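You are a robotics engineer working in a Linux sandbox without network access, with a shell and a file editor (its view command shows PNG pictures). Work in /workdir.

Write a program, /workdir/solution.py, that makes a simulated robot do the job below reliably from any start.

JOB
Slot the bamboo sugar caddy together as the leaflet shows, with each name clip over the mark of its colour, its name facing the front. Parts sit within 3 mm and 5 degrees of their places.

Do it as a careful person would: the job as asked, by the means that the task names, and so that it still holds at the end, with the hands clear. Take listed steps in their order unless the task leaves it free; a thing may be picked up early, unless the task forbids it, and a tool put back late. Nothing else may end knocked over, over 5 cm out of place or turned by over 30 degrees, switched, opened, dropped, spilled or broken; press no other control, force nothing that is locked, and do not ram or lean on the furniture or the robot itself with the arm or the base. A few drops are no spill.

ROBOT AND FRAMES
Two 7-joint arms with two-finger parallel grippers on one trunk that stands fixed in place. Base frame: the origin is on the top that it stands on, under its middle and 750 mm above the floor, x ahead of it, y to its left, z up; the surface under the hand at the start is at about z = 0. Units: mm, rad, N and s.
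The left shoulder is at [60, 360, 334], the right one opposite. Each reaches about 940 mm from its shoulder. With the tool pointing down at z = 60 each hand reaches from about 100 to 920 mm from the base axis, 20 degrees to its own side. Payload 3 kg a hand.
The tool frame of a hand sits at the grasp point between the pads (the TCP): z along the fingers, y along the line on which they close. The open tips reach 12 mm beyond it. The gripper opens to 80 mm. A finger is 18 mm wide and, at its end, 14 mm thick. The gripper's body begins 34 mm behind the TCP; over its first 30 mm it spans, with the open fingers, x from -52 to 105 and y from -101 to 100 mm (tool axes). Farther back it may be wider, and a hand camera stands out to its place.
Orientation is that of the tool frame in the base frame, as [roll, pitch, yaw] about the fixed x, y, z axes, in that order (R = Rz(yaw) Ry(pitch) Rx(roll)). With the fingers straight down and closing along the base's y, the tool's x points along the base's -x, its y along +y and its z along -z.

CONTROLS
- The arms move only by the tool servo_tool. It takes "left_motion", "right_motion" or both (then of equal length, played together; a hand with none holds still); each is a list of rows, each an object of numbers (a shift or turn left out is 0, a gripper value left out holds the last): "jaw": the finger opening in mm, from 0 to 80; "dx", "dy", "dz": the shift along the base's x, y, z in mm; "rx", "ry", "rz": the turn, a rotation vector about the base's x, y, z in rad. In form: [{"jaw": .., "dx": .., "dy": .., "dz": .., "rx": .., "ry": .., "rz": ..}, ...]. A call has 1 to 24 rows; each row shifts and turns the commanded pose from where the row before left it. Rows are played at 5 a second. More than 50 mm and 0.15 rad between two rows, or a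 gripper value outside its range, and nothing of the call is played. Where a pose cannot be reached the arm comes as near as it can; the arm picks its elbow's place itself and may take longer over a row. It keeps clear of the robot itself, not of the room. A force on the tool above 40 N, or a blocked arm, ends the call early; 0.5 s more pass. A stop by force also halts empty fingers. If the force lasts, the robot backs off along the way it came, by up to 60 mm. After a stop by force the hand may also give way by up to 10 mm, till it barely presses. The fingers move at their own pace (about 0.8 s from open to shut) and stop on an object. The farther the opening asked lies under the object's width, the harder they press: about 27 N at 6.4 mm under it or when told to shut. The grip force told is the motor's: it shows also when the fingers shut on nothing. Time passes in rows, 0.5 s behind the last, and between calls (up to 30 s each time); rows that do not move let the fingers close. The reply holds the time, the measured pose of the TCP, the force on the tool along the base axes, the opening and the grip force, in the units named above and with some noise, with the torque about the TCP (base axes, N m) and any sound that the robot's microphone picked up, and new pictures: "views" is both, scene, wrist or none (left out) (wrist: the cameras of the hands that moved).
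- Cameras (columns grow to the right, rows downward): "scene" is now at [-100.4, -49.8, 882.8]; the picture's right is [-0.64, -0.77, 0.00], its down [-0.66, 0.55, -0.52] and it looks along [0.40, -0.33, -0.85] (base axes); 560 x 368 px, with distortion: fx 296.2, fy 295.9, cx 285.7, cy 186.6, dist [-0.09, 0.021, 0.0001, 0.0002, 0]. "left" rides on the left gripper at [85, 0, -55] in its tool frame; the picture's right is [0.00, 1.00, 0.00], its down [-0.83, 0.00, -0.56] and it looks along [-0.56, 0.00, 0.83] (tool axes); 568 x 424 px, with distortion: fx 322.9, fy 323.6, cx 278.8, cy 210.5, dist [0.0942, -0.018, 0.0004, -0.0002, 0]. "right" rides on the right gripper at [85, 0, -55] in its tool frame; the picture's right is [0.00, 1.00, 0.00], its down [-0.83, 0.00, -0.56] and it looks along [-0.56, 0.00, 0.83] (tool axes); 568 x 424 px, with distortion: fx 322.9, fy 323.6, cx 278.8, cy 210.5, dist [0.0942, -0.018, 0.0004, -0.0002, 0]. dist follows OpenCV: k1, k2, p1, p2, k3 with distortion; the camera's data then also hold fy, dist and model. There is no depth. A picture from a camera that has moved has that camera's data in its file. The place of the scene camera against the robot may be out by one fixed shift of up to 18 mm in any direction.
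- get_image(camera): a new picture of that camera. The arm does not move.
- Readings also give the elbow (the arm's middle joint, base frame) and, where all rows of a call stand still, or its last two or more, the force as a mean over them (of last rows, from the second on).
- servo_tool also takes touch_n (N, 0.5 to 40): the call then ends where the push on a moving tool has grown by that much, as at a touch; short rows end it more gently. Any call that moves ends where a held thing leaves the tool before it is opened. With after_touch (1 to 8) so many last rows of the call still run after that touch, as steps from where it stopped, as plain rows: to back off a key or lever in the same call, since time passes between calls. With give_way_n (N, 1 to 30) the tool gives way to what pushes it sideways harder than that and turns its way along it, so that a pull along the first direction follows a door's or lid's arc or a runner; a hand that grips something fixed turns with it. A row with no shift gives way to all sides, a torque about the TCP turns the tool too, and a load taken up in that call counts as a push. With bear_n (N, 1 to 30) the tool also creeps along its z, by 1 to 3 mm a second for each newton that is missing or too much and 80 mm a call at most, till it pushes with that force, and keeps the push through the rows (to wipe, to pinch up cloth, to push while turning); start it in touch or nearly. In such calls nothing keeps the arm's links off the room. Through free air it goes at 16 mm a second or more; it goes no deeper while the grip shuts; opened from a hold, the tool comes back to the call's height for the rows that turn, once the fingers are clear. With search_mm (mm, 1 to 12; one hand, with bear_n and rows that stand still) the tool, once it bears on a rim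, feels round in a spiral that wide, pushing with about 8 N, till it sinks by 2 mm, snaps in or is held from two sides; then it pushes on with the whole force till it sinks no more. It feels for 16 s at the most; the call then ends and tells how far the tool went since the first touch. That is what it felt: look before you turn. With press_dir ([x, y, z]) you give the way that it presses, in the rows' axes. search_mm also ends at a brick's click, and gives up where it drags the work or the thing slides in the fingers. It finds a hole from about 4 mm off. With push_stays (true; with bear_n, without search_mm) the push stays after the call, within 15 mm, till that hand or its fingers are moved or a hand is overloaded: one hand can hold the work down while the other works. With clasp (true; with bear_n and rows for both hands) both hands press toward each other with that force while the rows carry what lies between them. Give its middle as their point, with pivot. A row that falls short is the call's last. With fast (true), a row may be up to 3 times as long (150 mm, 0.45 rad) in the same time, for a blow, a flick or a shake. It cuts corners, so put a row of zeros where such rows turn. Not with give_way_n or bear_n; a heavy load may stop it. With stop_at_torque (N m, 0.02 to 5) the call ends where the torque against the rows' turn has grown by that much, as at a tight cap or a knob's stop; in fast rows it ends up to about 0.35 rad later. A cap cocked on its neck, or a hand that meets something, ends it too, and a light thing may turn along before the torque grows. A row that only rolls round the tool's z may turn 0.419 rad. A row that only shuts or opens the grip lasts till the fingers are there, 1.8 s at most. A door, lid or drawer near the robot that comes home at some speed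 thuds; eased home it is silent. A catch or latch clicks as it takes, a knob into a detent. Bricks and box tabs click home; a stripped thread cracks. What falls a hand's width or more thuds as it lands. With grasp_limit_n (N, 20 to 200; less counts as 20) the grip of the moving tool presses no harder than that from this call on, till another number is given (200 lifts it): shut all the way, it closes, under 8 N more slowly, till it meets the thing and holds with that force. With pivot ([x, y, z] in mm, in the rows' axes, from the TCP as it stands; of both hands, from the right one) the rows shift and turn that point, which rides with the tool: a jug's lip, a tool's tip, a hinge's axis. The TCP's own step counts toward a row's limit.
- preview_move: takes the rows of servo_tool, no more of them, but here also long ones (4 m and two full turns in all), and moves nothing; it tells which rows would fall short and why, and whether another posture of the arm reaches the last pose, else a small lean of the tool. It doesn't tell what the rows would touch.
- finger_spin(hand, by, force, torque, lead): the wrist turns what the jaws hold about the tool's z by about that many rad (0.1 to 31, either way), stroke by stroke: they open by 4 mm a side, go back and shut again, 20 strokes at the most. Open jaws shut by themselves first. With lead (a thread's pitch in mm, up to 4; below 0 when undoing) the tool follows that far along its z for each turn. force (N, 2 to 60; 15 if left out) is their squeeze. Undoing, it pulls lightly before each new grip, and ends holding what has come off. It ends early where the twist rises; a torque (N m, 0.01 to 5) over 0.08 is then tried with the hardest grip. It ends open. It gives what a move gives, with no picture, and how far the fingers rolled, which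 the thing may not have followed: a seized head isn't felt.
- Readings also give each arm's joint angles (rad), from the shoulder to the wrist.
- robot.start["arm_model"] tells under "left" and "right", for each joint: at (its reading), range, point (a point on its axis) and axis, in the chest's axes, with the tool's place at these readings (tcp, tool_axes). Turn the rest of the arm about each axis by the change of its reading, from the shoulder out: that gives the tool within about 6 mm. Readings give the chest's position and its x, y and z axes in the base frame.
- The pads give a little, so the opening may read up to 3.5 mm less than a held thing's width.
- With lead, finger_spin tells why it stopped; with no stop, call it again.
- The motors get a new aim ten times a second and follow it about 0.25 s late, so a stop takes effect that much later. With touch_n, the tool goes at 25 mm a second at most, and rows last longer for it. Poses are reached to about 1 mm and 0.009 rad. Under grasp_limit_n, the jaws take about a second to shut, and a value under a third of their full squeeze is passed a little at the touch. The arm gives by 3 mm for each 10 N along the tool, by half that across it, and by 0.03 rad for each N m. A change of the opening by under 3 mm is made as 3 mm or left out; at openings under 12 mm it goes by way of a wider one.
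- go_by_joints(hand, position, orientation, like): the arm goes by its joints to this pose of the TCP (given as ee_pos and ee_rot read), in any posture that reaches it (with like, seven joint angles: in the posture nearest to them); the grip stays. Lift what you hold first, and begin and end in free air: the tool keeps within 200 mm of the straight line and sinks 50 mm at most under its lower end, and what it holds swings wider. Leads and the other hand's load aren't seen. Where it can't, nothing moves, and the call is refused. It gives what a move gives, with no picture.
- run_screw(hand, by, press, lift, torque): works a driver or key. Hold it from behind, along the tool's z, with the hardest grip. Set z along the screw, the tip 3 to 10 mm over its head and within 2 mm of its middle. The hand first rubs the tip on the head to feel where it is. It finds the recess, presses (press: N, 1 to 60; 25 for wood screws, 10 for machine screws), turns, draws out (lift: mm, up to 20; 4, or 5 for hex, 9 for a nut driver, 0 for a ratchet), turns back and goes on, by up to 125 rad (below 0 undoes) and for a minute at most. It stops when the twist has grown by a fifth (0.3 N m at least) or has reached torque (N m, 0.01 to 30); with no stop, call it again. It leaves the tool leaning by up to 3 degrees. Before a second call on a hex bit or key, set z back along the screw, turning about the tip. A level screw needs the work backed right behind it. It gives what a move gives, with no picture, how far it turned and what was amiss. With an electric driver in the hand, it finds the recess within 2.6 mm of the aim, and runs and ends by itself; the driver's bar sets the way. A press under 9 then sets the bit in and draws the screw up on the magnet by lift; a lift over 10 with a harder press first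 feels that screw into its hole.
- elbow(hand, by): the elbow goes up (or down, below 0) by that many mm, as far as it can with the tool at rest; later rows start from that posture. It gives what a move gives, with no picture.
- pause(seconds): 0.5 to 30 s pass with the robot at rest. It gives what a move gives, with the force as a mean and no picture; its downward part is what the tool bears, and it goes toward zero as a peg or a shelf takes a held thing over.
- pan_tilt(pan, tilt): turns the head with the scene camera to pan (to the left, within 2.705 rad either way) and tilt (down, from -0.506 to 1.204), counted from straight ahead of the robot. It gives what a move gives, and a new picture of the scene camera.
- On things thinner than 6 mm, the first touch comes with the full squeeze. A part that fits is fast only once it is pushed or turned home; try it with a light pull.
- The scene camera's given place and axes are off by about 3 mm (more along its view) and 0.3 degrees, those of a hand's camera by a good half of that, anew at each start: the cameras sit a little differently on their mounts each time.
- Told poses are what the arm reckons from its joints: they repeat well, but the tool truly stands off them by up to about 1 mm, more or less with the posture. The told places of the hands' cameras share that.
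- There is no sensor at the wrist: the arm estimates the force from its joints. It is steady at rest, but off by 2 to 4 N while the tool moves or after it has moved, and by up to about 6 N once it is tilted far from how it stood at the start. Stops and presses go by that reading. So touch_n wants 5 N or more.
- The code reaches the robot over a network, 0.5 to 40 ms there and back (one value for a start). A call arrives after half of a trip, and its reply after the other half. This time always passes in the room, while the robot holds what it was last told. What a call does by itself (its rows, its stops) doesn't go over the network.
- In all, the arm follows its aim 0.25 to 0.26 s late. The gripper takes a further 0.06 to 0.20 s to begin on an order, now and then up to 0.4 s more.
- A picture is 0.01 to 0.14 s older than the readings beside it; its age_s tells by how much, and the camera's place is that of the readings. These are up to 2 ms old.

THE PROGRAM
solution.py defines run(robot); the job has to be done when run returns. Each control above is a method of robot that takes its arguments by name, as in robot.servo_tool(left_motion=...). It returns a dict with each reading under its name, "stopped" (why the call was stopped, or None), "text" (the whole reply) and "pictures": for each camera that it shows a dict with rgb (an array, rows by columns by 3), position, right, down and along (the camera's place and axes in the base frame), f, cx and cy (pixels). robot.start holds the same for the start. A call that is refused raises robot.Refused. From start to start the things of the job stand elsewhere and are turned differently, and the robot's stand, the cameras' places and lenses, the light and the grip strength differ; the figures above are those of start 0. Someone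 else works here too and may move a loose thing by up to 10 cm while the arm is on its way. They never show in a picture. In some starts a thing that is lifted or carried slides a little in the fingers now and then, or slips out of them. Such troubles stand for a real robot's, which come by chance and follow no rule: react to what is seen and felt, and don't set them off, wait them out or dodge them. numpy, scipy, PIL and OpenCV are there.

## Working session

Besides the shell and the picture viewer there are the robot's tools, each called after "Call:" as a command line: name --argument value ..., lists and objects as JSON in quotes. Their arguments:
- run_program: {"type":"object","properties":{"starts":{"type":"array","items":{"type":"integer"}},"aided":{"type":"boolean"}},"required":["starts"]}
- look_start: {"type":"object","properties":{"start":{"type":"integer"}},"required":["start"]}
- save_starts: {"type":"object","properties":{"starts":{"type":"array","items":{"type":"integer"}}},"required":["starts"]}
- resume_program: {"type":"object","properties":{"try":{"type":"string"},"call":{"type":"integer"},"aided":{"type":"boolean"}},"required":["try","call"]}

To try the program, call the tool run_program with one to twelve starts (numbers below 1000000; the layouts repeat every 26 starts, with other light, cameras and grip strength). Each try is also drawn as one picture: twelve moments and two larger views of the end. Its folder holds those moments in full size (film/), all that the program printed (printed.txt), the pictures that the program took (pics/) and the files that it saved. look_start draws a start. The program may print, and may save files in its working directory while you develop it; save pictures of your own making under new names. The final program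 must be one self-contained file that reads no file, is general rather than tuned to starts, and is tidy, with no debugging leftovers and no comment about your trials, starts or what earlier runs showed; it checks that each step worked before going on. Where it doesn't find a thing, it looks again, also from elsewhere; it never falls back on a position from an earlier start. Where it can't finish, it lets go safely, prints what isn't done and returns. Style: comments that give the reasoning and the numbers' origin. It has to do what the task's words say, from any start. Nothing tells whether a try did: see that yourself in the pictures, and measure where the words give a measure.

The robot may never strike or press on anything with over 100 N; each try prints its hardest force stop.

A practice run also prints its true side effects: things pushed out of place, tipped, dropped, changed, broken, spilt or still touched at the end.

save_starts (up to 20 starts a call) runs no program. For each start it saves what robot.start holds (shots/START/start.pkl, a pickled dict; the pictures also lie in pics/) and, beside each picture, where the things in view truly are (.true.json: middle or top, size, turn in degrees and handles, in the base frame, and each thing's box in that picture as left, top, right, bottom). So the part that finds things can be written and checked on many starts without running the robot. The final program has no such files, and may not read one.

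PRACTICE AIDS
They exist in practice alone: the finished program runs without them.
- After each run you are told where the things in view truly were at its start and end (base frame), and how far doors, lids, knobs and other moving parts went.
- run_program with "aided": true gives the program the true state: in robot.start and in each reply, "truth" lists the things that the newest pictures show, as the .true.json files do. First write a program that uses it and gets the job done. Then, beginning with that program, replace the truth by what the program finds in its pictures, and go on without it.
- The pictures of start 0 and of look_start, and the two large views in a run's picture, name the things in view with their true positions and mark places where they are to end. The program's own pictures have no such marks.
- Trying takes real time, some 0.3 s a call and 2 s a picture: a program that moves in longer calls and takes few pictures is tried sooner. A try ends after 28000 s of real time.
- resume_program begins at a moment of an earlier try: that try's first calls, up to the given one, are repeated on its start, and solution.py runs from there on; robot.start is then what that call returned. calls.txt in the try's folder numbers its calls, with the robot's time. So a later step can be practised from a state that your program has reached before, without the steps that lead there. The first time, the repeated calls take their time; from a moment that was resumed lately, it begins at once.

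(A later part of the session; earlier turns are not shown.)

View /workdir/runs/002_start1/pics/000_scene.png

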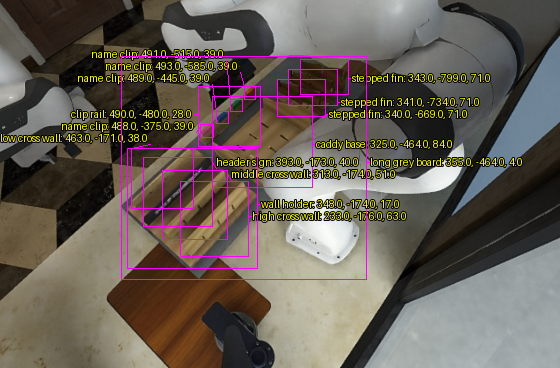

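```bash
cd /workdir; cat > tab.py <<'E'
import json,glob,sys,pickle
for s in range(26):
    th={}
    fs=glob.glob(f'shots/{s}/pics/*.true.json')
    if not fs: continue
    for f in fs:
        for t in json.load(open(f))['things']:
            th[(t['name'],tuple(t['centre']))]=t
    st=pickle.load(open(f'shots/{s}/start.pkl','rb'))
    print('== start',s,st['left_ee_pos'],st['right_ee_pos'],st['head pan, tilt'],st['chest position'], st['pictures']['scene']['position'])
    for k in sorted(th):
        t=th[k]; print('   ',t['name'],t['centre'],t['size'],t['yaw'],t['tilt'], {a:b for a,b in t.items() if a not in('name','centre','size','yaw','tilt','box','foot_top_z')} or '')
E
python3 tab.py
```

```text
== start 0 [588.2, -56.6, 299.0] [401.0, -538.6, 258.7] [-0.695, 1.023] [-0.0, 0.1, 333.9] [-100.4  -49.8  882.8]
    caddy base [276.0, -513.0, 84.0] [242.0, 194.0, 151.0] 88.0 0 
    clip rail [441.0, -538.0, 28.0] [270.0, 40.0, 40.0] 88.0 0 
    fin holder [278.0, -784.0, 17.0] [190.0, 150.0, 18.0] 88.0 0 
    header sign [360.0, -226.0, 40.0] [262.0, 5.0, 54.0] 88.0 0 
    high cross wall [200.0, -221.0, 63.0] [230.0, 5.0, 100.0] 88.0 0 
    long grey board [306.0, -514.0, 4.0] [870.0, 340.0, 8.0] 88.0 0 
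    low cross wall [430.0, -228.0, 38.0] [230.0, 5.0, 50.0] 88.0 0 
    middle cross wall [280.0, -223.0, 51.0] [230.0, 5.0, 75.0] 88.0 0 
    name clip [437.0, -643.0, 39.0] [40.0, 12.0, 29.0] 88.0 0 
    name clip [440.0, -573.0, 39.0] [40.0, 12.0, 29.0] 88.0 0 
    name clip [442.0, -503.0, 39.0] [40.0, 12.0, 29.0] 88.0 0 
    name clip [444.0, -433.0, 39.0] [40.0, 12.0, 29.0] 88.0 0 
    stepped fin [280.0, -719.0, 71.0] [190.0, 5.0, 111.0] 178.0 0 
    wall holder [315.0, -224.0, 17.0] [274.0, 270.0, 18.0] 88.0 0 
== start 1 [557.7, -45.7, 266.0] [378.6, -404.8, 325.6] [-0.885, 1.093] [0.2, 0.0, 334.1] [-114.4  -55.7  877.6]
    caddy base [325.0, -464.0, 84.0] [242.0, 194.0, 151.0] 91.0 0 
    clip rail [490.0, -480.0, 28.0] [270.0, 40.0, 40.0] 91.0 0 
    header sign [393.0, -173.0, 40.0] [262.0, 5.0, 54.0] 91.0 0 
    high cross wall [233.0, -176.0, 63.0] [230.0, 5.0, 100.0] 91.0 0 
    long grey board [355.0, -464.0, 4.0] [870.0, 340.0, 8.0] 91.0 0 
    low cross wall [463.0, -171.0, 38.0] [230.0, 5.0, 50.0] 91.0 0 
    middle cross wall [313.0, -174.0, 51.0] [230.0, 5.0, 75.0] 91.0 0 
    name clip [488.0, -375.0, 39.0] [40.0, 12.0, 29.0] 91.0 0 
    name clip [489.0, -445.0, 39.0] [40.0, 12.0, 29.0] 91.0 0 
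    name clip [491.0, -515.0, 39.0] [40.0, 12.0, 29.0] 91.0 0 
    name clip [493.0, -585.0, 39.0] [40.0, 12.0, 29.0] 91.0 0 
    stepped fin [340.0, -669.0, 71.0] [190.0, 5.0, 111.0] -179.0 0 
    stepped fin [341.0, -734.0, 71.0] [190.0, 5.0, 111.0] -179.0 0 
    stepped fin [343.0, -799.0, 71.0] [190.0, 5.0, 111.0] -179.0 0 
    wall holder [348.0, -174.0, 17.0] [274.0, 270.0, 18.0] 91.0 0 
== start 2 [484.9, -9.1, 343.4] [369.4, -515.6, 266.7] [-0.6, 0.995] [0.2, 0.0, 334.0] [-94.1 -45.1 885. ]
    caddy base [361.0, -514.0, 84.0] [242.0, 194.0, 151.0] 91.0 0 
    clip rail [526.0, -533.0, 28.0] [270.0, 40.0, 40.0] 91.0 0 
    fin holder [374.0, -784.0, 17.0] [190.0, 150.0, 18.0] 91.0 0 
    header sign [433.0, -224.0, 40.0] [262.0, 5.0, 54.0] 91.0 0 
    high cross wall [273.0, -225.0, 63.0] [230.0, 5.0, 100.0] 91.0 0 
    leaflet [81.0, -683.0, 133.0] [420.0, 193.0, 265.0] 91.0 0 
    long grey board [391.0, -514.0, 4.0] [870.0, 340.0, 8.0] 91.0 0 
    low cross wall [503.0, -223.0, 38.0] [230.0, 5.0, 50.0] 91.0 0 
    middle cross wall [353.0, -224.0, 51.0] [230.0, 5.0, 75.0] 91.0 0 
    name clip [525.0, -428.0, 39.0] [40.0, 12.0, 29.0] 91.0 0 
    name clip [526.0, -568.0, 39.0] [40.0, 12.0, 29.0] 91.0 0 
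    name clip [526.0, -498.0, 39.0] [40.0, 12.0, 29.0] 91.0 0 
    name clip [527.0, -638.0, 39.0] [40.0, 12.0, 29.0] 91.0 0 
    stepped fin [373.0, -719.0, 71.0] [190.0, 5.0, 111.0] -179.0 0 
    stepped fin [374.0, -849.0, 71.0] [190.0, 5.0, 111.0] -179.0 0 
    stepped fin [374.0, -784.0, 71.0] [190.0, 5.0, 111.0] -179.0 0 
== start 3 [555.5, -70.8, 333.0] [407.3, -493.2, 368.9] [-0.555, 1.028] [0.1, -0.1, 334.1] [-94.5 -40.6 882.4]
    caddy base [314.0, -422.0, 84.0] [242.0, 194.0, 151.0] 88.0 0 
    clip rail [478.0, -448.0, 28.0] [270.0, 40.0, 40.0] 88.0 0 
    fin holder [315.0, -693.0, 17.0] [190.0, 150.0, 18.0] 88.0 0 
    header sign [399.0, -135.0, 40.0] [262.0, 5.0, 54.0] 88.0 0 
    high cross wall [239.0, -130.0, 63.0] [230.0, 5.0, 100.0] 88.0 0 
    long grey board [344.0, -423.0, 4.0] [870.0, 340.0, 8.0] 88.0 0 
    low cross wall [469.0, -138.0, 38.0] [230.0, 5.0, 50.0] 88.0 0 
    middle cross wall [319.0, -132.0, 51.0] [230.0, 5.0, 75.0] 88.0 0 
    name clip [474.0, -553.0, 39.0] [40.0, 12.0, 29.0] 88.0 0 
    name clip [477.0, -483.0, 39.0] [40.0, 12.0, 29.0] 88.0 0 
    name clip [479.0, -413.0, 39.0] [40.0, 12.0, 29.0] 88.0 0 
    name clip [482.0, -343.0, 39.0] [40.0, 12.0, 29.0] 88.0 0 
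    stepped fin [312.0, -758.0, 71.0] [190.0, 5.0, 111.0] 178.0 0 
    stepped fin [315.0, -693.0, 71.0] [190.0, 5.0, 111.0] 178.0 0 
    stepped fin [317.0, -628.0, 71.0] [190.0, 5.0, 111.0] 178.0 0 
    wall holder [354.0, -134.0, 17.0] [274.0, 270.0, 18.0] 88.0 0 
== start 4 [624.8, -6.7, 321.3] [387.1, -515.5, 304.2] [-0.548, 0.984] [-0.1, 0.0, 334.0] [-91.2 -42.  885.9]
    caddy base [380.0, -456.0, 84.0] [242.0, 194.0, 151.0] 90.0 0 
    clip rail [545.0, -477.0, 28.0] [270.0, 40.0, 40.0] 90.0 0 
    fin holder [388.0, -726.0, 17.0] [190.0, 150.0, 18.0] 90.0 0 
    header sign [457.0, -167.0, 40.0] [262.0, 5.0, 54.0] 90.0 0 
    high cross wall [297.0, -165.0, 63.0] [230.0, 5.0, 100.0] 90.0 0 
    long grey board [410.0, -456.0, 4.0] [870.0, 340.0, 8.0] 90.0 0 
    low cross wall [527.0, -167.0, 38.0] [230.0, 5.0, 50.0] 90.0 0 
    middle cross wall [377.0, -166.0, 51.0] [230.0, 5.0, 75.0] 90.0 0 
    name clip [544.0, -582.0, 39.0] [40.0, 12.0, 29.0] 90.0 0 
    name clip [545.0, -512.0, 39.0] [40.0, 12.0, 29.0] 90.0 0 
    name clip [545.0, -442.0, 39.0] [40.0, 12.0, 29.0] 90.0 0 
    name clip [546.0, -372.0, 39.0] [40.0, 12.0, 29.0] 90.0 0 
    stepped fin [388.0, -791.0, 71.0] [190.0, 5.0, 111.0] 180.0 0 
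    stepped fin [388.0, -726.0, 71.0] [190.0, 5.0, 111.0] 180.0 0 
    stepped fin [389.0, -661.0, 71.0] [190.0, 5.0, 111.0] 180.0 0 
    wall holder [412.0, -166.0, 17.0] [274.0, 270.0, 18.0] 90.0 0 
== start 5 [557.6, -49.9, 307.5] [350.2, -387.2, 359.5] [-0.672, 0.99] [0.0, 0.0, 333.9] [-97.3 -50.  885.4]
    caddy base [368.0, -471.0, 84.0] [242.0, 194.0, 151.0] 87.0 0 
    clip rail [532.0, -499.0, 28.0] [270.0, 40.0, 40.0] 87.0 0 
    header sign [457.0, -185.0, 40.0] [262.0, 5.0, 54.0] 87.0 0 
    high cross wall [297.0, -177.0, 63.0] [230.0, 5.0, 100.0] 87.0 0 
    long grey board [398.0, -472.0, 4.0] [870.0, 340.0, 8.0] 87.0 0 
    low cross wall [527.0, -188.0, 38.0] [230.0, 5.0, 50.0] 87.0 0 
    middle cross wall [377.0, -181.0, 51.0] [230.0, 5.0, 75.0] 87.0 0 
    name clip [527.0, -603.0, 39.0] [40.0, 12.0, 29.0] 87.0 0 
    name clip [531.0, -534.0, 39.0] [40.0, 12.0, 29.0] 87.0 0 
    name clip [534.0, -464.0, 39.0] [40.0, 12.0, 29.0] 87.0 0 
    name clip [537.0, -394.0, 39.0] [40.0, 12.0, 29.0] 87.0 0 
    stepped fin [363.0, -806.0, 71.0] [190.0, 5.0, 111.0] 177.0 0 
    stepped fin [366.0, -741.0, 71.0] [190.0, 5.0, 111.0] 177.0 0 
    stepped fin [369.0, -676.0, 71.0] [190.0, 5.0, 111.0] 177.0 0 
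    wall holder [412.0, -183.0, 17.0] [274.0, 270.0, 18.0] 87.0 0 
== start 6 [587.0, -89.0, 349.2] [411.6, -523.3, 301.3] [-0.967, 1.018] [-0.3, -0.0, 334.1] [-115.8  -64.2  883.2]
    caddy base [338.0, -480.0, 84.0] [242.0, 194.0, 151.0] 90.0 0 
    clip rail [503.0, -499.0, 28.0] [270.0, 40.0, 40.0] 90.0 0 
    fin holder [349.0, -750.0, 17.0] [190.0, 150.0, 18.0] 90.0 0 
    header sign [411.0, -190.0, 40.0] [262.0, 5.0, 54.0] 90.0 0 
    high cross wall [251.0, -191.0, 63.0] [230.0, 5.0, 100.0] 90.0 0 
    long grey board [368.0, -480.0, 4.0] [870.0, 340.0, 8.0] 90.0 0 
    low cross wall [481.0, -190.0, 38.0] [230.0, 5.0, 50.0] 90.0 0 
    middle cross wall [331.0, -190.0, 51.0] [230.0, 5.0, 75.0] 90.0 0 
    name clip [502.0, -394.0, 39.0] [40.0, 12.0, 29.0] 90.0 0 
    name clip [503.0, -604.0, 39.0] [40.0, 12.0, 29.0] 90.0 0 
    name clip [503.0, -534.0, 39.0] [40.0, 12.0, 29.0] 90.0 0 
    name clip [503.0, -464.0, 39.0] [40.0, 12.0, 29.0] 90.0 0 
    stepped fin [349.0, -815.0, 71.0] [190.0, 5.0, 111.0] -180.0 0 
    stepped fin [349.0, -750.0, 71.0] [190.0, 5.0, 111.0] -180.0 0 
    stepped fin [349.0, -685.0, 71.0] [190.0, 5.0, 111.0] -180.0 0 
    wall holder [366.0, -190.0, 17.0] [274.0, 270.0, 18.0] 90.0 0 
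== start 7 [651.7, -18.0, 292.9] [410.1, -514.4, 322.9] [-0.639, 1.012] [-0.1, 0.1, 334.0] [-97.  -46.8 883.6]
    caddy base [338.0, -501.0, 84.0] [242.0, 194.0, 151.0] 92.0 0 
    clip rail [504.0, -515.0, 28.0] [270.0, 40.0, 40.0] 92.0 0 
    fin holder [358.0, -771.0, 17.0] [190.0, 150.0, 18.0] 92.0 0 
    header sign [403.0, -209.0, 40.0] [262.0, 5.0, 54.0] 92.0 0 
    high cross wall [243.0, -215.0, 63.0] [230.0, 5.0, 100.0] 92.0 0 
    long grey board [368.0, -500.0, 4.0] [870.0, 340.0, 8.0] 92.0 0 
    low cross wall [473.0, -206.0, 38.0] [230.0, 5.0, 50.0] 92.0 0 
    middle cross wall [323.0, -212.0, 51.0] [230.0, 5.0, 75.0] 92.0 0 
    name clip [500.0, -410.0, 39.0] [40.0, 12.0, 29.0] 92.0 0 
    name clip [503.0, -480.0, 39.0] [40.0, 12.0, 29.0] 92.0 0 
    name clip [505.0, -550.0, 39.0] [40.0, 12.0, 29.0] 92.0 0 
    name clip [508.0, -620.0, 39.0] [40.0, 12.0, 29.0] 92.0 0 
    stepped fin [356.0, -706.0, 71.0] [190.0, 5.0, 111.0] -178.0 0 
    stepped fin [358.0, -771.0, 71.0] [190.0, 5.0, 111.0] -178.0 0 
    wall holder [358.0, -210.0, 17.0] [274.0, 270.0, 18.0] 92.0 0 
== start 8 [623.1, -56.4, 310.8] [383.2, -461.3, 360.8] [-0.915, 1.1] [-0.0, 0.0, 334.1] [-116.4  -56.5  877.1]
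    caddy base [362.0, -487.0, 84.0] [242.0, 194.0, 151.0] 89.0 0 
    clip rail [526.0, -510.0, 28.0] [270.0, 40.0, 40.0] 89.0 0 
    header sign [442.0, -199.0, 40.0] [262.0, 5.0, 54.0] 89.0 0 
    high cross wall [282.0, -196.0, 63.0] [230.0, 5.0, 100.0] 89.0 0 
    long grey board [392.0, -488.0, 4.0] [870.0, 340.0, 8.0] 89.0 0 
    low cross wall [512.0, -200.0, 38.0] [230.0, 5.0, 50.0] 89.0 0 
    middle cross wall [362.0, -197.0, 51.0] [230.0, 5.0, 75.0] 89.0 0 
    name clip [525.0, -615.0, 39.0] [40.0, 12.0, 29.0] 89.0 0 
    name clip [526.0, -545.0, 39.0] [40.0, 12.0, 29.0] 89.0 0 
    name clip [527.0, -475.0, 39.0] [40.0, 12.0, 29.0] 89.0 0 
    name clip [528.0, -405.0, 39.0] [40.0, 12.0, 29.0] 89.0 0 
    stepped fin [366.0, -823.0, 71.0] [190.0, 5.0, 111.0] 179.0 0 
    stepped fin [367.0, -758.0, 71.0] [190.0, 5.0, 111.0] 179.0 0 
    stepped fin [368.0, -693.0, 71.0] [190.0, 5.0, 111.0] 179.0 0 
    wall holder [397.0, -198.0, 17.0] [274.0, 270.0, 18.0] 89.0 0 
== start 9 [591.2, -102.3, 274.2] [378.8, -442.9, 349.5] [-0.621, 1.011] [0.1, -0.1, 333.8] [-96.  -45.8 883.9]
    caddy base [331.0, -476.0, 84.0] [242.0, 194.0, 151.0] 90.0 0 
    clip rail [496.0, -497.0, 28.0] [270.0, 40.0, 40.0] 90.0 0 
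    header sign [407.0, -187.0, 40.0] [262.0, 5.0, 54.0] 90.0 0 
    high cross wall [247.0, -186.0, 63.0] [230.0, 5.0, 100.0] 90.0 0 
    long grey board [361.0, -476.0, 4.0] [870.0, 340.0, 8.0] 90.0 0 
    low cross wall [477.0, -187.0, 38.0] [230.0, 5.0, 50.0] 90.0 0 
    middle cross wall [327.0, -186.0, 51.0] [230.0, 5.0, 75.0] 90.0 0 
    name clip [496.0, -602.0, 39.0] [40.0, 12.0, 29.0] 90.0 0 
    name clip [496.0, -532.0, 39.0] [40.0, 12.0, 29.0] 90.0 0 
    name clip [496.0, -462.0, 39.0] [40.0, 12.0, 29.0] 90.0 0 
    name clip [496.0, -392.0, 39.0] [40.0, 12.0, 29.0] 90.0 0 
    stepped fin [340.0, -811.0, 71.0] [190.0, 5.0, 111.0] 180.0 0 
    stepped fin [340.0, -746.0, 71.0] [190.0, 5.0, 111.0] 180.0 0 
    stepped fin [340.0, -681.0, 71.0] [190.0, 5.0, 111.0] 180.0 0 
    wall holder [362.0, -186.0, 17.0] [274.0, 270.0, 18.0] 90.0 0 
== start 10 [484.9, -16.4, 274.3] [356.8, -520.3, 265.1] [-0.632, 1.121] [0.0, -0.1, 334.0] [-103.9  -41.2  875.7]
    caddy base [313.0, -463.0, 84.0] [242.0, 194.0, 151.0] 90.0 0 
    clip rail [478.0, -483.0, 28.0] [270.0, 40.0, 40.0] 90.0 0 
    fin holder [323.0, -733.0, 17.0] [190.0, 150.0, 18.0] 90.0 0 
    header sign [387.0, -173.0, 40.0] [262.0, 5.0, 54.0] 90.0 0 
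    high cross wall [227.0, -174.0, 63.0] [230.0, 5.0, 100.0] 90.0 0 
    long grey board [343.0, -463.0, 4.0] [870.0, 340.0, 8.0] 90.0 0 
    low cross wall [457.0, -173.0, 38.0] [230.0, 5.0, 50.0] 90.0 0 
    middle cross wall [307.0, -173.0, 51.0] [230.0, 5.0, 75.0] 90.0 0 
    name clip [477.0, -378.0, 39.0] [40.0, 12.0, 29.0] 90.0 0 
    name clip [478.0, -588.0, 39.0] [40.0, 12.0, 29.0] 90.0 0 
    name clip [478.0, -518.0, 39.0] [40.0, 12.0, 29.0] 90.0 0 
    name clip [478.0, -448.0, 39.0] [40.0, 12.0, 29.0] 90.0 0 
    stepped fin [323.0, -733.0, 71.0] [190.0, 5.0, 111.0] -180.0 0 
    stepped fin [323.0, -668.0, 71.0] [190.0, 5.0, 111.0] -180.0 0 
    stepped fin [324.0, -798.0, 71.0] [190.0, 5.0, 111.0] -180.0 0 
    wall holder [342.0, -173.0, 17.0] [274.0, 270.0, 18.0] 90.0 0 
== start 11 [582.8, -23.2, 324.3] [337.1, -461.1, 277.5] [-0.567, 1.028] [0.0, -0.2, 333.9] [-94.9 -41.5 882.4]
    caddy base [324.0, -417.0, 84.0] [242.0, 194.0, 151.0] 3.0 0 
    clip rail [485.0, -412.0, 28.0] [270.0, 40.0, 40.0] 90.0 0 
    fin holder [331.0, -663.0, 17.0] [190.0, 150.0, 18.0] 90.0 0 
    header sign [394.0, -102.0, 40.0] [262.0, 5.0, 54.0] 90.0 0 
    high cross wall [234.0, -103.0, 63.0] [230.0, 5.0, 100.0] 90.0 0 
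    long grey board [350.0, -393.0, 4.0] [870.0, 340.0, 8.0] 90.0 0 
    low cross wall [464.0, -102.0, 38.0] [230.0, 5.0, 50.0] 90.0 0 
    middle cross wall [314.0, -103.0, 51.0] [230.0, 5.0, 75.0] 90.0 0 
    name clip [485.0, -377.0, 39.0] [40.0, 12.0, 29.0] 90.0 0 
    name clip [485.0, -307.0, 39.0] [40.0, 12.0, 29.0] 90.0 0 
    name clip [486.0, -517.0, 39.0] [40.0, 12.0, 29.0] 90.0 0 
    name clip [486.0, -447.0, 39.0] [40.0, 12.0, 29.0] 90.0 0 
    stepped fin [331.0, -663.0, 71.0] [190.0, 5.0, 111.0] -180.0 0 
    stepped fin [331.0, -598.0, 71.0] [190.0, 5.0, 111.0] -180.0 0 
    stepped fin [332.0, -728.0, 71.0] [190.0, 5.0, 111.0] -180.0 0 
    wall holder [349.0, -103.0, 17.0] [274.0, 270.0, 18.0] 90.0 0 
== start 12 [483.9, -28.1, 292.3] [316.8, -414.6, 368.0] [-0.621, 0.92] [0.1, 0.1, 333.9] [-90.6 -49.7 891.2]
    caddy base [363.0, -469.0, 84.0] [242.0, 194.0, 151.0] 88.0 0 
    clip rail [527.0, -494.0, 28.0] [270.0, 40.0, 40.0] 88.0 0 
    header sign [447.0, -182.0, 40.0] [262.0, 5.0, 54.0] 88.0 0 
    high cross wall [287.0, -177.0, 63.0] [230.0, 5.0, 100.0] 88.0 0 
    long grey board [393.0, -470.0, 4.0] [870.0, 340.0, 8.0] 88.0 0 
    low cross wall [517.0, -184.0, 38.0] [230.0, 5.0, 50.0] 88.0 0 
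    middle cross wall [367.0, -179.0, 51.0] [230.0, 5.0, 75.0] 88.0 0 
    name clip [524.0, -599.0, 39.0] [40.0, 12.0, 29.0] 88.0 0 
    name clip [526.0, -529.0, 39.0] [40.0, 12.0, 29.0] 88.0 0 
    name clip [528.0, -459.0, 39.0] [40.0, 12.0, 29.0] 88.0 0 
    name clip [530.0, -389.0, 39.0] [40.0, 12.0, 29.0] 88.0 0 
    stepped fin [364.0, -739.0, 71.0] [190.0, 5.0, 111.0] 178.0 0 
    stepped fin [366.0, -674.0, 71.0] [190.0, 5.0, 111.0] 178.0 0 
    wall holder [402.0, -180.0, 17.0] [274.0, 270.0, 18.0] 88.0 0 
== start 13 [635.9, -43.9, 268.0] [329.3, -494.7, 348.6] [-0.728, 1.011] [-0.0, -0.0, 334.0] [-101.3  -52.2  883.8]
    caddy base [298.0, -503.0, 84.0] [242.0, 194.0, 151.0] 91.0 0 
    clip rail [463.0, -521.0, 28.0] [270.0, 40.0, 40.0] 91.0 0 
    fin holder [311.0, -773.0, 17.0] [190.0, 150.0, 18.0] 91.0 0 
    header sign [369.0, -212.0, 40.0] [262.0, 5.0, 54.0] 91.0 0 
    high cross wall [209.0, -214.0, 63.0] [230.0, 5.0, 100.0] 91.0 0 
    long grey board [328.0, -502.0, 4.0] [870.0, 340.0, 8.0] 91.0 0 
    low cross wall [439.0, -211.0, 38.0] [230.0, 5.0, 50.0] 91.0 0 
    middle cross wall [289.0, -213.0, 51.0] [230.0, 5.0, 75.0] 91.0 0 
    name clip [462.0, -486.0, 39.0] [40.0, 12.0, 29.0] 91.0 0 
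    name clip [462.0, -416.0, 39.0] [40.0, 12.0, 29.0] 91.0 0 
    name clip [463.0, -556.0, 39.0] [40.0, 12.0, 29.0] 91.0 0 
    name clip [464.0, -626.0, 39.0] [40.0, 12.0, 29.0] 91.0 0 
    stepped fin [310.0, -708.0, 71.0] [190.0, 5.0, 111.0] -179.0 0 
    stepped fin [311.0, -773.0, 71.0] [190.0, 5.0, 111.0] -179.0 0 
    wall holder [324.0, -212.0, 17.0] [274.0, 270.0, 18.0] 91.0 0 
== start 14 [555.4, -45.0, 292.2] [456.3, -493.3, 303.6] [-0.6, 0.986] [-0.2, 0.0, 334.0] [-93.7 -45.6 885.7]
    caddy base [379.0, -517.0, 84.0] [242.0, 194.0, 151.0] 91.0 0 
    clip rail [544.0, -535.0, 28.0] [270.0, 40.0, 40.0] 91.0 0 
    fin holder [392.0, -787.0, 17.0] [190.0, 150.0, 18.0] 91.0 0 
    header sign [450.0, -226.0, 40.0] [262.0, 5.0, 54.0] 91.0 0 
    high cross wall [290.0, -228.0, 63.0] [230.0, 5.0, 100.0] 91.0 0 
    long grey board [409.0, -517.0, 4.0] [870.0, 340.0, 8.0] 91.0 0 
    low cross wall [520.0, -225.0, 38.0] [230.0, 5.0, 50.0] 91.0 0 
    middle cross wall [370.0, -227.0, 51.0] [230.0, 5.0, 75.0] 91.0 0 
    name clip [543.0, -430.0, 39.0] [40.0, 12.0, 29.0] 91.0 0 
    name clip [544.0, -570.0, 39.0] [40.0, 12.0, 29.0] 91.0 0 
    name clip [544.0, -500.0, 39.0] [40.0, 12.0, 29.0] 91.0 0 
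    name clip [545.0, -640.0, 39.0] [40.0, 12.0, 29.0] 91.0 0 
    stepped fin [391.0, -722.0, 71.0] [190.0, 5.0, 111.0] -179.0 0 
    stepped fin [392.0, -787.0, 71.0] [190.0, 5.0, 111.0] -179.0 0 
    wall holder [405.0, -227.0, 17.0] [274.0, 270.0, 18.0] 91.0 0 
== start 15 [571.1, -74.5, 262.4] [301.2, -441.7, 326.1] [-0.534, 1.037] [-0.0, -0.0, 334.1] [-94.1 -39.  881.8]
    caddy base [310.0, -412.0, 84.0] [242.0, 194.0, 151.0] 90.0 0 
    clip rail [475.0, -431.0, 28.0] [270.0, 40.0, 40.0] 90.0 0 
    fin holder [322.0, -682.0, 17.0] [190.0, 150.0, 18.0] 90.0 0 
    header sign [383.0, -122.0, 40.0] [262.0, 5.0, 54.0] 90.0 0 
    high cross wall [223.0, -123.0, 63.0] [230.0, 5.0, 100.0] 90.0 0 
    long grey board [340.0, -412.0, 4.0] [870.0, 340.0, 8.0] 90.0 0 
    low cross wall [453.0, -121.0, 38.0] [230.0, 5.0, 50.0] 90.0 0 
    middle cross wall [303.0, -122.0, 51.0] [230.0, 5.0, 75.0] 90.0 0 
    name clip [475.0, -396.0, 39.0] [40.0, 12.0, 29.0] 90.0 0 
    name clip [475.0, -326.0, 39.0] [40.0, 12.0, 29.0] 90.0 0 
    name clip [476.0, -536.0, 39.0] [40.0, 12.0, 29.0] 90.0 0 
    name clip [476.0, -466.0, 39.0] [40.0, 12.0, 29.0] 90.0 0 
    stepped fin [321.0, -617.0, 71.0] [190.0, 5.0, 111.0] -180.0 0 
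    stepped fin [322.0, -747.0, 71.0] [190.0, 5.0, 111.0] -180.0 0 
    stepped fin [322.0, -682.0, 71.0] [190.0, 5.0, 111.0] -180.0 0 
    wall holder [338.0, -122.0, 17.0] [274.0, 270.0, 18.0] 90.0 0 
== start 16 [553.7, -82.1, 296.9] [363.7, -564.7, 269.5] [-0.597, 0.916] [0.0, 0.1, 334.1] [-89.3 -48.2 891.5]
    caddy base [392.0, -457.0, 84.0] [242.0, 194.0, 151.0] 92.0 0 
    clip rail [557.0, -473.0, 28.0] [270.0, 40.0, 40.0] 92.0 0 
    fin holder [410.0, -727.0, 17.0] [190.0, 150.0, 18.0] 92.0 0 
    header sign [458.0, -165.0, 40.0] [262.0, 5.0, 54.0] 92.0 0 
    high cross wall [299.0, -170.0, 63.0] [230.0, 5.0, 100.0] 92.0 0 
    long grey board [422.0, -456.0, 4.0] [870.0, 340.0, 8.0] 92.0 0 
    low cross wall [528.0, -163.0, 38.0] [230.0, 5.0, 50.0] 92.0 0 
    middle cross wall [378.0, -168.0, 51.0] [230.0, 5.0, 75.0] 92.0 0 
    name clip [554.0, -368.0, 39.0] [40.0, 12.0, 29.0] 92.0 0 
    name clip [556.0, -438.0, 39.0] [40.0, 12.0, 29.0] 92.0 0 
    name clip [558.0, -508.0, 39.0] [40.0, 12.0, 29.0] 92.0 0 
    name clip [560.0, -578.0, 39.0] [40.0, 12.0, 29.0] 92.0 0 
    stepped fin [408.0, -662.0, 71.0] [190.0, 5.0, 111.0] -178.0 0 
    stepped fin [410.0, -727.0, 71.0] [190.0, 5.0, 111.0] -178.0 0 
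    stepped fin [411.0, -792.0, 71.0] [190.0, 5.0, 111.0] -178.0 0 
    wall holder [413.0, -167.0, 17.0] [274.0, 270.0, 18.0] 92.0 0 
== start 17 [485.3, -0.6, 358.0] [363.6, -564.8, 287.3] [-0.555, 0.986] [0.0, -0.1, 334.0] [-91.6 -42.4 885.8]
    caddy base [373.0, -495.0, 84.0] [242.0, 194.0, 151.0] 91.0 0 
    clip rail [539.0, -514.0, 28.0] [270.0, 40.0, 40.0] 91.0 0 
    fin holder [386.0, -765.0, 17.0] [190.0, 150.0, 18.0] 91.0 0 
    header sign [446.0, -205.0, 40.0] [262.0, 5.0, 54.0] 91.0 0 
    high cross wall [286.0, -206.0, 63.0] [230.0, 5.0, 100.0] 91.0 0 
    leaflet [68.0, -687.0, 133.0] [420.0, 193.0, 265.0] 96.0 0 
    long grey board [403.0, -495.0, 4.0] [870.0, 340.0, 8.0] 91.0 0 
    low cross wall [516.0, -204.0, 38.0] [230.0, 5.0, 50.0] 91.0 0 
    middle cross wall [366.0, -205.0, 51.0] [230.0, 5.0, 75.0] 91.0 0 
    name clip [538.0, -479.0, 39.0] [40.0, 12.0, 29.0] 91.0 0 
    name clip [538.0, -409.0, 39.0] [40.0, 12.0, 29.0] 91.0 0 
    name clip [539.0, -549.0, 39.0] [40.0, 12.0, 29.0] 91.0 0 
    name clip [540.0, -619.0, 39.0] [40.0, 12.0, 29.0] 91.0 0 
    stepped fin [385.0, -700.0, 71.0] [190.0, 5.0, 111.0] -179.0 0 
    stepped fin [386.0, -765.0, 71.0] [190.0, 5.0, 111.0] -179.0 0 
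    stepped fin [387.0, -830.0, 71.0] [190.0, 5.0, 111.0] -179.0 0 
== start 18 [484.2, -32.4, 312.8] [410.7, -536.7, 366.3] [-0.543, 1.007] [-0.1, -0.1, 334.0] [-92.5 -40.8 884. ]
    caddy base [326.0, -486.0, 84.0] [242.0, 194.0, 151.0] 90.0 0 
    clip rail [491.0, -505.0, 28.0] [270.0, 40.0, 40.0] 90.0 0 
    fin holder [337.0, -756.0, 17.0] [190.0, 150.0, 18.0] 90.0 0 
    header sign [399.0, -196.0, 40.0] [262.0, 5.0, 54.0] 90.0 0 
    high cross wall [239.0, -196.0, 63.0] [230.0, 5.0, 100.0] 90.0 0 
    long grey board [356.0, -486.0, 4.0] [870.0, 340.0, 8.0] 90.0 0 
    low cross wall [469.0, -195.0, 38.0] [230.0, 5.0, 50.0] 90.0 0 
    middle cross wall [319.0, -196.0, 51.0] [230.0, 5.0, 75.0] 90.0 0 
    name clip [490.0, -470.0, 39.0] [40.0, 12.0, 29.0] 90.0 0 
    name clip [490.0, -400.0, 39.0] [40.0, 12.0, 29.0] 90.0 0 
    name clip [491.0, -610.0, 39.0] [40.0, 12.0, 29.0] 90.0 0 
    name clip [491.0, -540.0, 39.0] [40.0, 12.0, 29.0] 90.0 0 
    stepped fin [336.0, -691.0, 71.0] [190.0, 5.0, 111.0] -180.0 0 
    stepped fin [337.0, -821.0, 71.0] [190.0, 5.0, 111.0] -180.0 0 
    stepped fin [337.0, -756.0, 71.0] [190.0, 5.0, 111.0] -180.0 0 
    wall holder [354.0, -196.0, 17.0] [274.0, 270.0, 18.0] 90.0 0 
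== start 19 [518.4, -16.5, 343.7] [384.4, -540.3, 314.8] [-0.616, 1.005] [0.0, 0.0, 333.9] [-95.6 -45.7 884.2]
    caddy base [362.0, -496.0, 84.0] [242.0, 194.0, 151.0] -7.0 0 
    clip rail [537.0, -488.0, 28.0] [270.0, 40.0, 40.0] 90.0 0 
    fin holder [380.0, -736.0, 17.0] [190.0, 150.0, 18.0] 90.0 0 
    header sign [450.0, -177.0, 40.0] [262.0, 5.0, 54.0] 90.0 0 
    high cross wall [290.0, -176.0, 63.0] [230.0, 5.0, 100.0] 90.0 0 
    long grey board [402.0, -466.0, 4.0] [870.0, 340.0, 8.0] 90.0 0 
    low cross wall [520.0, -177.0, 38.0] [230.0, 5.0, 50.0] 90.0 0 
    middle cross wall [370.0, -176.0, 51.0] [230.0, 5.0, 75.0] 90.0 0 
    name clip [537.0, -593.0, 39.0] [40.0, 12.0, 29.0] 90.0 0 
    name clip [537.0, -523.0, 39.0] [40.0, 12.0, 29.0] 90.0 0 
    name clip [538.0, -453.0, 39.0] [40.0, 12.0, 29.0] 90.0 0 
    name clip [538.0, -383.0, 39.0] [40.0, 12.0, 29.0] 90.0 0 
    stepped fin [380.0, -801.0, 71.0] [190.0, 5.0, 111.0] 180.0 0 
    stepped fin [380.0, -736.0, 71.0] [190.0, 5.0, 111.0] 180.0 0 
    stepped fin [381.0, -671.0, 71.0] [190.0, 5.0, 111.0] 180.0 0 
    wall holder [405.0, -176.0, 17.0] [274.0, 270.0, 18.0] 90.0 0 
```

Call:
save_starts --starts '[20,21,22,23,24,25]'

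```text
shots/20: start.pkl, pics/000_scene.true.json, pics/000_right.true.json, pics/000_left.true.json
shots/21: start.pkl, pics/000_scene.true.json, pics/000_right.true.json, pics/000_left.true.json
shots/22: start.pkl, pics/000_scene.true.json, pics/000_right.true.json, pics/000_left.true.json
shots/23: start.pkl, pics/000_scene.true.json, pics/000_right.true.json, pics/000_left.true.json
shots/24: start.pkl, pics/000_scene.true.json, pics/000_right.true.json, pics/000_left.true.json
shots/25: start.pkl, pics/000_scene.true.json, pics/000_right.true.json, pics/000_left.true.json
```

```bash
cd /workdir; python3 tab.py | sed -n '/start 20/,$p' | grep -v "name clip"; python3 -c "
import cv2,numpy as np
for name,cam in (('sc','scene'),('rt','right')):
  for part in range(3):
    ims=[]
    for s in range(part*9,min(26,part*9+9)):
        im=cv2.imread(f'shots/{s}/pics/000_{cam}.png'); cv2.putText(im,str(s),(5,25),0,0.9,(0,255,255),2); ims.append(im)
    while len(ims)<9: ims.append(ims[0]*0)
    cv2.imwrite(f'pics/{name}{part}.png',np.vstack([np.hstack(ims[i*3:i*3+3]) for i in range(3)]))
"
```

```text
== start 20 [615.0, -22.5, 303.5] [313.9, -447.0, 365.4] [-0.501, 1.014] [-0.1, 0.0, 333.8] [-91.4 -37.6 883.5]
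    caddy base [340.0, -413.0, 84.0] [242.0, 194.0, 151.0] 91.0 0 
    clip rail [505.0, -430.0, 28.0] [270.0, 40.0, 40.0] 91.0 0 
    fin holder [355.0, -683.0, 17.0] [190.0, 150.0, 18.0] 91.0 0 
    header sign [408.0, -122.0, 40.0] [262.0, 5.0, 54.0] 91.0 0 
    high cross wall [248.0, -125.0, 63.0] [230.0, 5.0, 100.0] 91.0 0 
    long grey board [369.0, -412.0, 4.0] [870.0, 340.0, 8.0] 91.0 0 
    low cross wall [478.0, -120.0, 38.0] [230.0, 5.0, 50.0] 91.0 0 
    middle cross wall [328.0, -123.0, 51.0] [230.0, 5.0, 75.0] 91.0 0 
    stepped fin [354.0, -618.0, 71.0] [190.0, 5.0, 111.0] -179.0 0 
    stepped fin [355.0, -683.0, 71.0] [190.0, 5.0, 111.0] -179.0 0 
    stepped fin [357.0, -748.0, 71.0] [190.0, 5.0, 111.0] -179.0 0 
    wall holder [363.0, -123.0, 17.0] [274.0, 270.0, 18.0] 91.0 0 
== start 21 [558.0, -48.9, 312.6] [425.5, -440.3, 332.7] [-0.716, 0.974] [-0.0, 0.0, 334.0] [-98.6 -53.4 886.6]
    caddy base [313.0, -456.0, 84.0] [242.0, 194.0, 151.0] 89.0 0 
    clip rail [478.0, -480.0, 28.0] [270.0, 40.0, 40.0] 89.0 0 
    fin holder [317.0, -726.0, 17.0] [190.0, 150.0, 18.0] 89.0 0 
    header sign [395.0, -168.0, 40.0] [262.0, 5.0, 54.0] 89.0 0 
    high cross wall [235.0, -164.0, 63.0] [230.0, 5.0, 100.0] 89.0 0 
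    long grey board [343.0, -456.0, 4.0] [870.0, 340.0, 8.0] 89.0 0 
    low cross wall [465.0, -169.0, 38.0] [230.0, 5.0, 50.0] 89.0 0 
    middle cross wall [315.0, -166.0, 51.0] [230.0, 5.0, 75.0] 89.0 0 
    stepped fin [317.0, -726.0, 71.0] [190.0, 5.0, 111.0] 179.0 0 
    stepped fin [318.0, -661.0, 71.0] [190.0, 5.0, 111.0] 179.0 0 
    wall holder [350.0, -166.0, 17.0] [274.0, 270.0, 18.0] 89.0 0 
== start 22 [628.7, -48.9, 271.8] [461.2, -488.4, 293.3] [-0.564, 1.016] [0.1, -0.0, 334.0] [-93.9 -41.8 883.4]
    caddy base [328.0, -429.0, 84.0] [242.0, 194.0, 151.0] 89.0 0 
    clip rail [492.0, -452.0, 28.0] [270.0, 40.0, 40.0] 89.0 0 
    fin holder [333.0, -699.0, 17.0] [190.0, 150.0, 18.0] 89.0 0 
    header sign [408.0, -140.0, 40.0] [262.0, 5.0, 54.0] 89.0 0 
    high cross wall [248.0, -137.0, 63.0] [230.0, 5.0, 100.0] 89.0 0 
    long grey board [358.0, -429.0, 4.0] [870.0, 340.0, 8.0] 89.0 0 
    low cross wall [478.0, -142.0, 38.0] [230.0, 5.0, 50.0] 89.0 0 
    middle cross wall [328.0, -139.0, 51.0] [230.0, 5.0, 75.0] 89.0 0 
    stepped fin [333.0, -699.0, 71.0] [190.0, 5.0, 111.0] 179.0 0 
    stepped fin [334.0, -634.0, 71.0] [190.0, 5.0, 111.0] 179.0 0 
    wall holder [363.0, -140.0, 17.0] [274.0, 270.0, 18.0] 89.0 0 
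== start 23 [624.8, -40.0, 285.1] [402.2, -518.1, 319.3] [-0.538, 0.991] [-0.1, 0.0, 334.1] [-91.3 -41.  885.3]
    caddy base [382.0, -460.0, 84.0] [242.0, 194.0, 151.0] 92.0 0 
    clip rail [547.0, -475.0, 28.0] [270.0, 40.0, 40.0] 92.0 0 
    fin holder [400.0, -730.0, 17.0] [190.0, 150.0, 18.0] 92.0 0 
    header sign [447.0, -168.0, 40.0] [262.0, 5.0, 54.0] 92.0 0 
    high cross wall [287.0, -173.0, 63.0] [230.0, 5.0, 100.0] 92.0 0 
    long grey board [412.0, -459.0, 4.0] [870.0, 340.0, 8.0] 92.0 0 
    low cross wall [517.0, -166.0, 38.0] [230.0, 5.0, 50.0] 92.0 0 
    middle cross wall [367.0, -171.0, 51.0] [230.0, 5.0, 75.0] 92.0 0 
    stepped fin [398.0, -665.0, 71.0] [190.0, 5.0, 111.0] -178.0 0 
    stepped fin [400.0, -730.0, 71.0] [190.0, 5.0, 111.0] -178.0 0 
    stepped fin [402.0, -795.0, 71.0] [190.0, 5.0, 111.0] -178.0 0 
    wall holder [402.0, -169.0, 17.0] [274.0, 270.0, 18.0] 92.0 0 
== start 24 [549.2, -110.3, 320.1] [303.4, -458.0, 324.7] [-0.712, 1.037] [-0.0, 0.2, 334.0] [-102.   -50.   881.8]
    caddy base [318.0, -420.0, 84.0] [242.0, 194.0, 151.0] 90.0 0 
    clip rail [483.0, -440.0, 28.0] [270.0, 40.0, 40.0] 90.0 0 
    fin holder [328.0, -690.0, 17.0] [190.0, 150.0, 18.0] 90.0 0 
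    header sign [392.0, -130.0, 40.0] [262.0, 5.0, 54.0] 90.0 0 
    high cross wall [232.0, -130.0, 63.0] [230.0, 5.0, 100.0] 90.0 0 
    long grey board [348.0, -420.0, 4.0] [870.0, 340.0, 8.0] 90.0 0 
    low cross wall [462.0, -130.0, 38.0] [230.0, 5.0, 50.0] 90.0 0 
    middle cross wall [312.0, -130.0, 51.0] [230.0, 5.0, 75.0] 90.0 0 
    stepped fin [328.0, -755.0, 71.0] [190.0, 5.0, 111.0] -180.0 0 
    stepped fin [328.0, -690.0, 71.0] [190.0, 5.0, 111.0] -180.0 0 
    stepped fin [328.0, -625.0, 71.0] [190.0, 5.0, 111.0] -180.0 0 
    wall holder [347.0, -130.0, 17.0] [274.0, 270.0, 18.0] 90.0 0 
== start 25 [548.9, -110.7, 329.0] [340.5, -385.0, 357.0] [-0.593, 1.019] [-0.0, -0.1, 334.2] [-95.4 -43.7 883.2]
    caddy base [328.0, -446.0, 84.0] [242.0, 194.0, 151.0] 86.0 0 
    clip rail [483.0, -452.0, 28.0] [270.0, 40.0, 40.0] 91.0 0 
    header sign [386.0, -144.0, 40.0] [262.0, 5.0, 54.0] 91.0 0 
    high cross wall [226.0, -147.0, 63.0] [230.0, 5.0, 100.0] 91.0 0 
    long grey board [347.0, -435.0, 4.0] [870.0, 340.0, 8.0] 91.0 0 
    low cross wall [456.0, -143.0, 38.0] [230.0, 5.0, 50.0] 91.0 0 
    middle cross wall [306.0, -146.0, 51.0] [230.0, 5.0, 75.0] 91.0 0 
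    stepped fin [331.0, -640.0, 71.0] [190.0, 5.0, 111.0] -179.0 0 
    stepped fin [333.0, -705.0, 71.0] [190.0, 5.0, 111.0] -179.0 0 
    stepped fin [334.0, -770.0, 71.0] [190.0, 5.0, 111.0] -179.0 0 
    wall holder [341.0, -145.0, 17.0] [274.0, 270.0, 18.0] 91.0 0 
```

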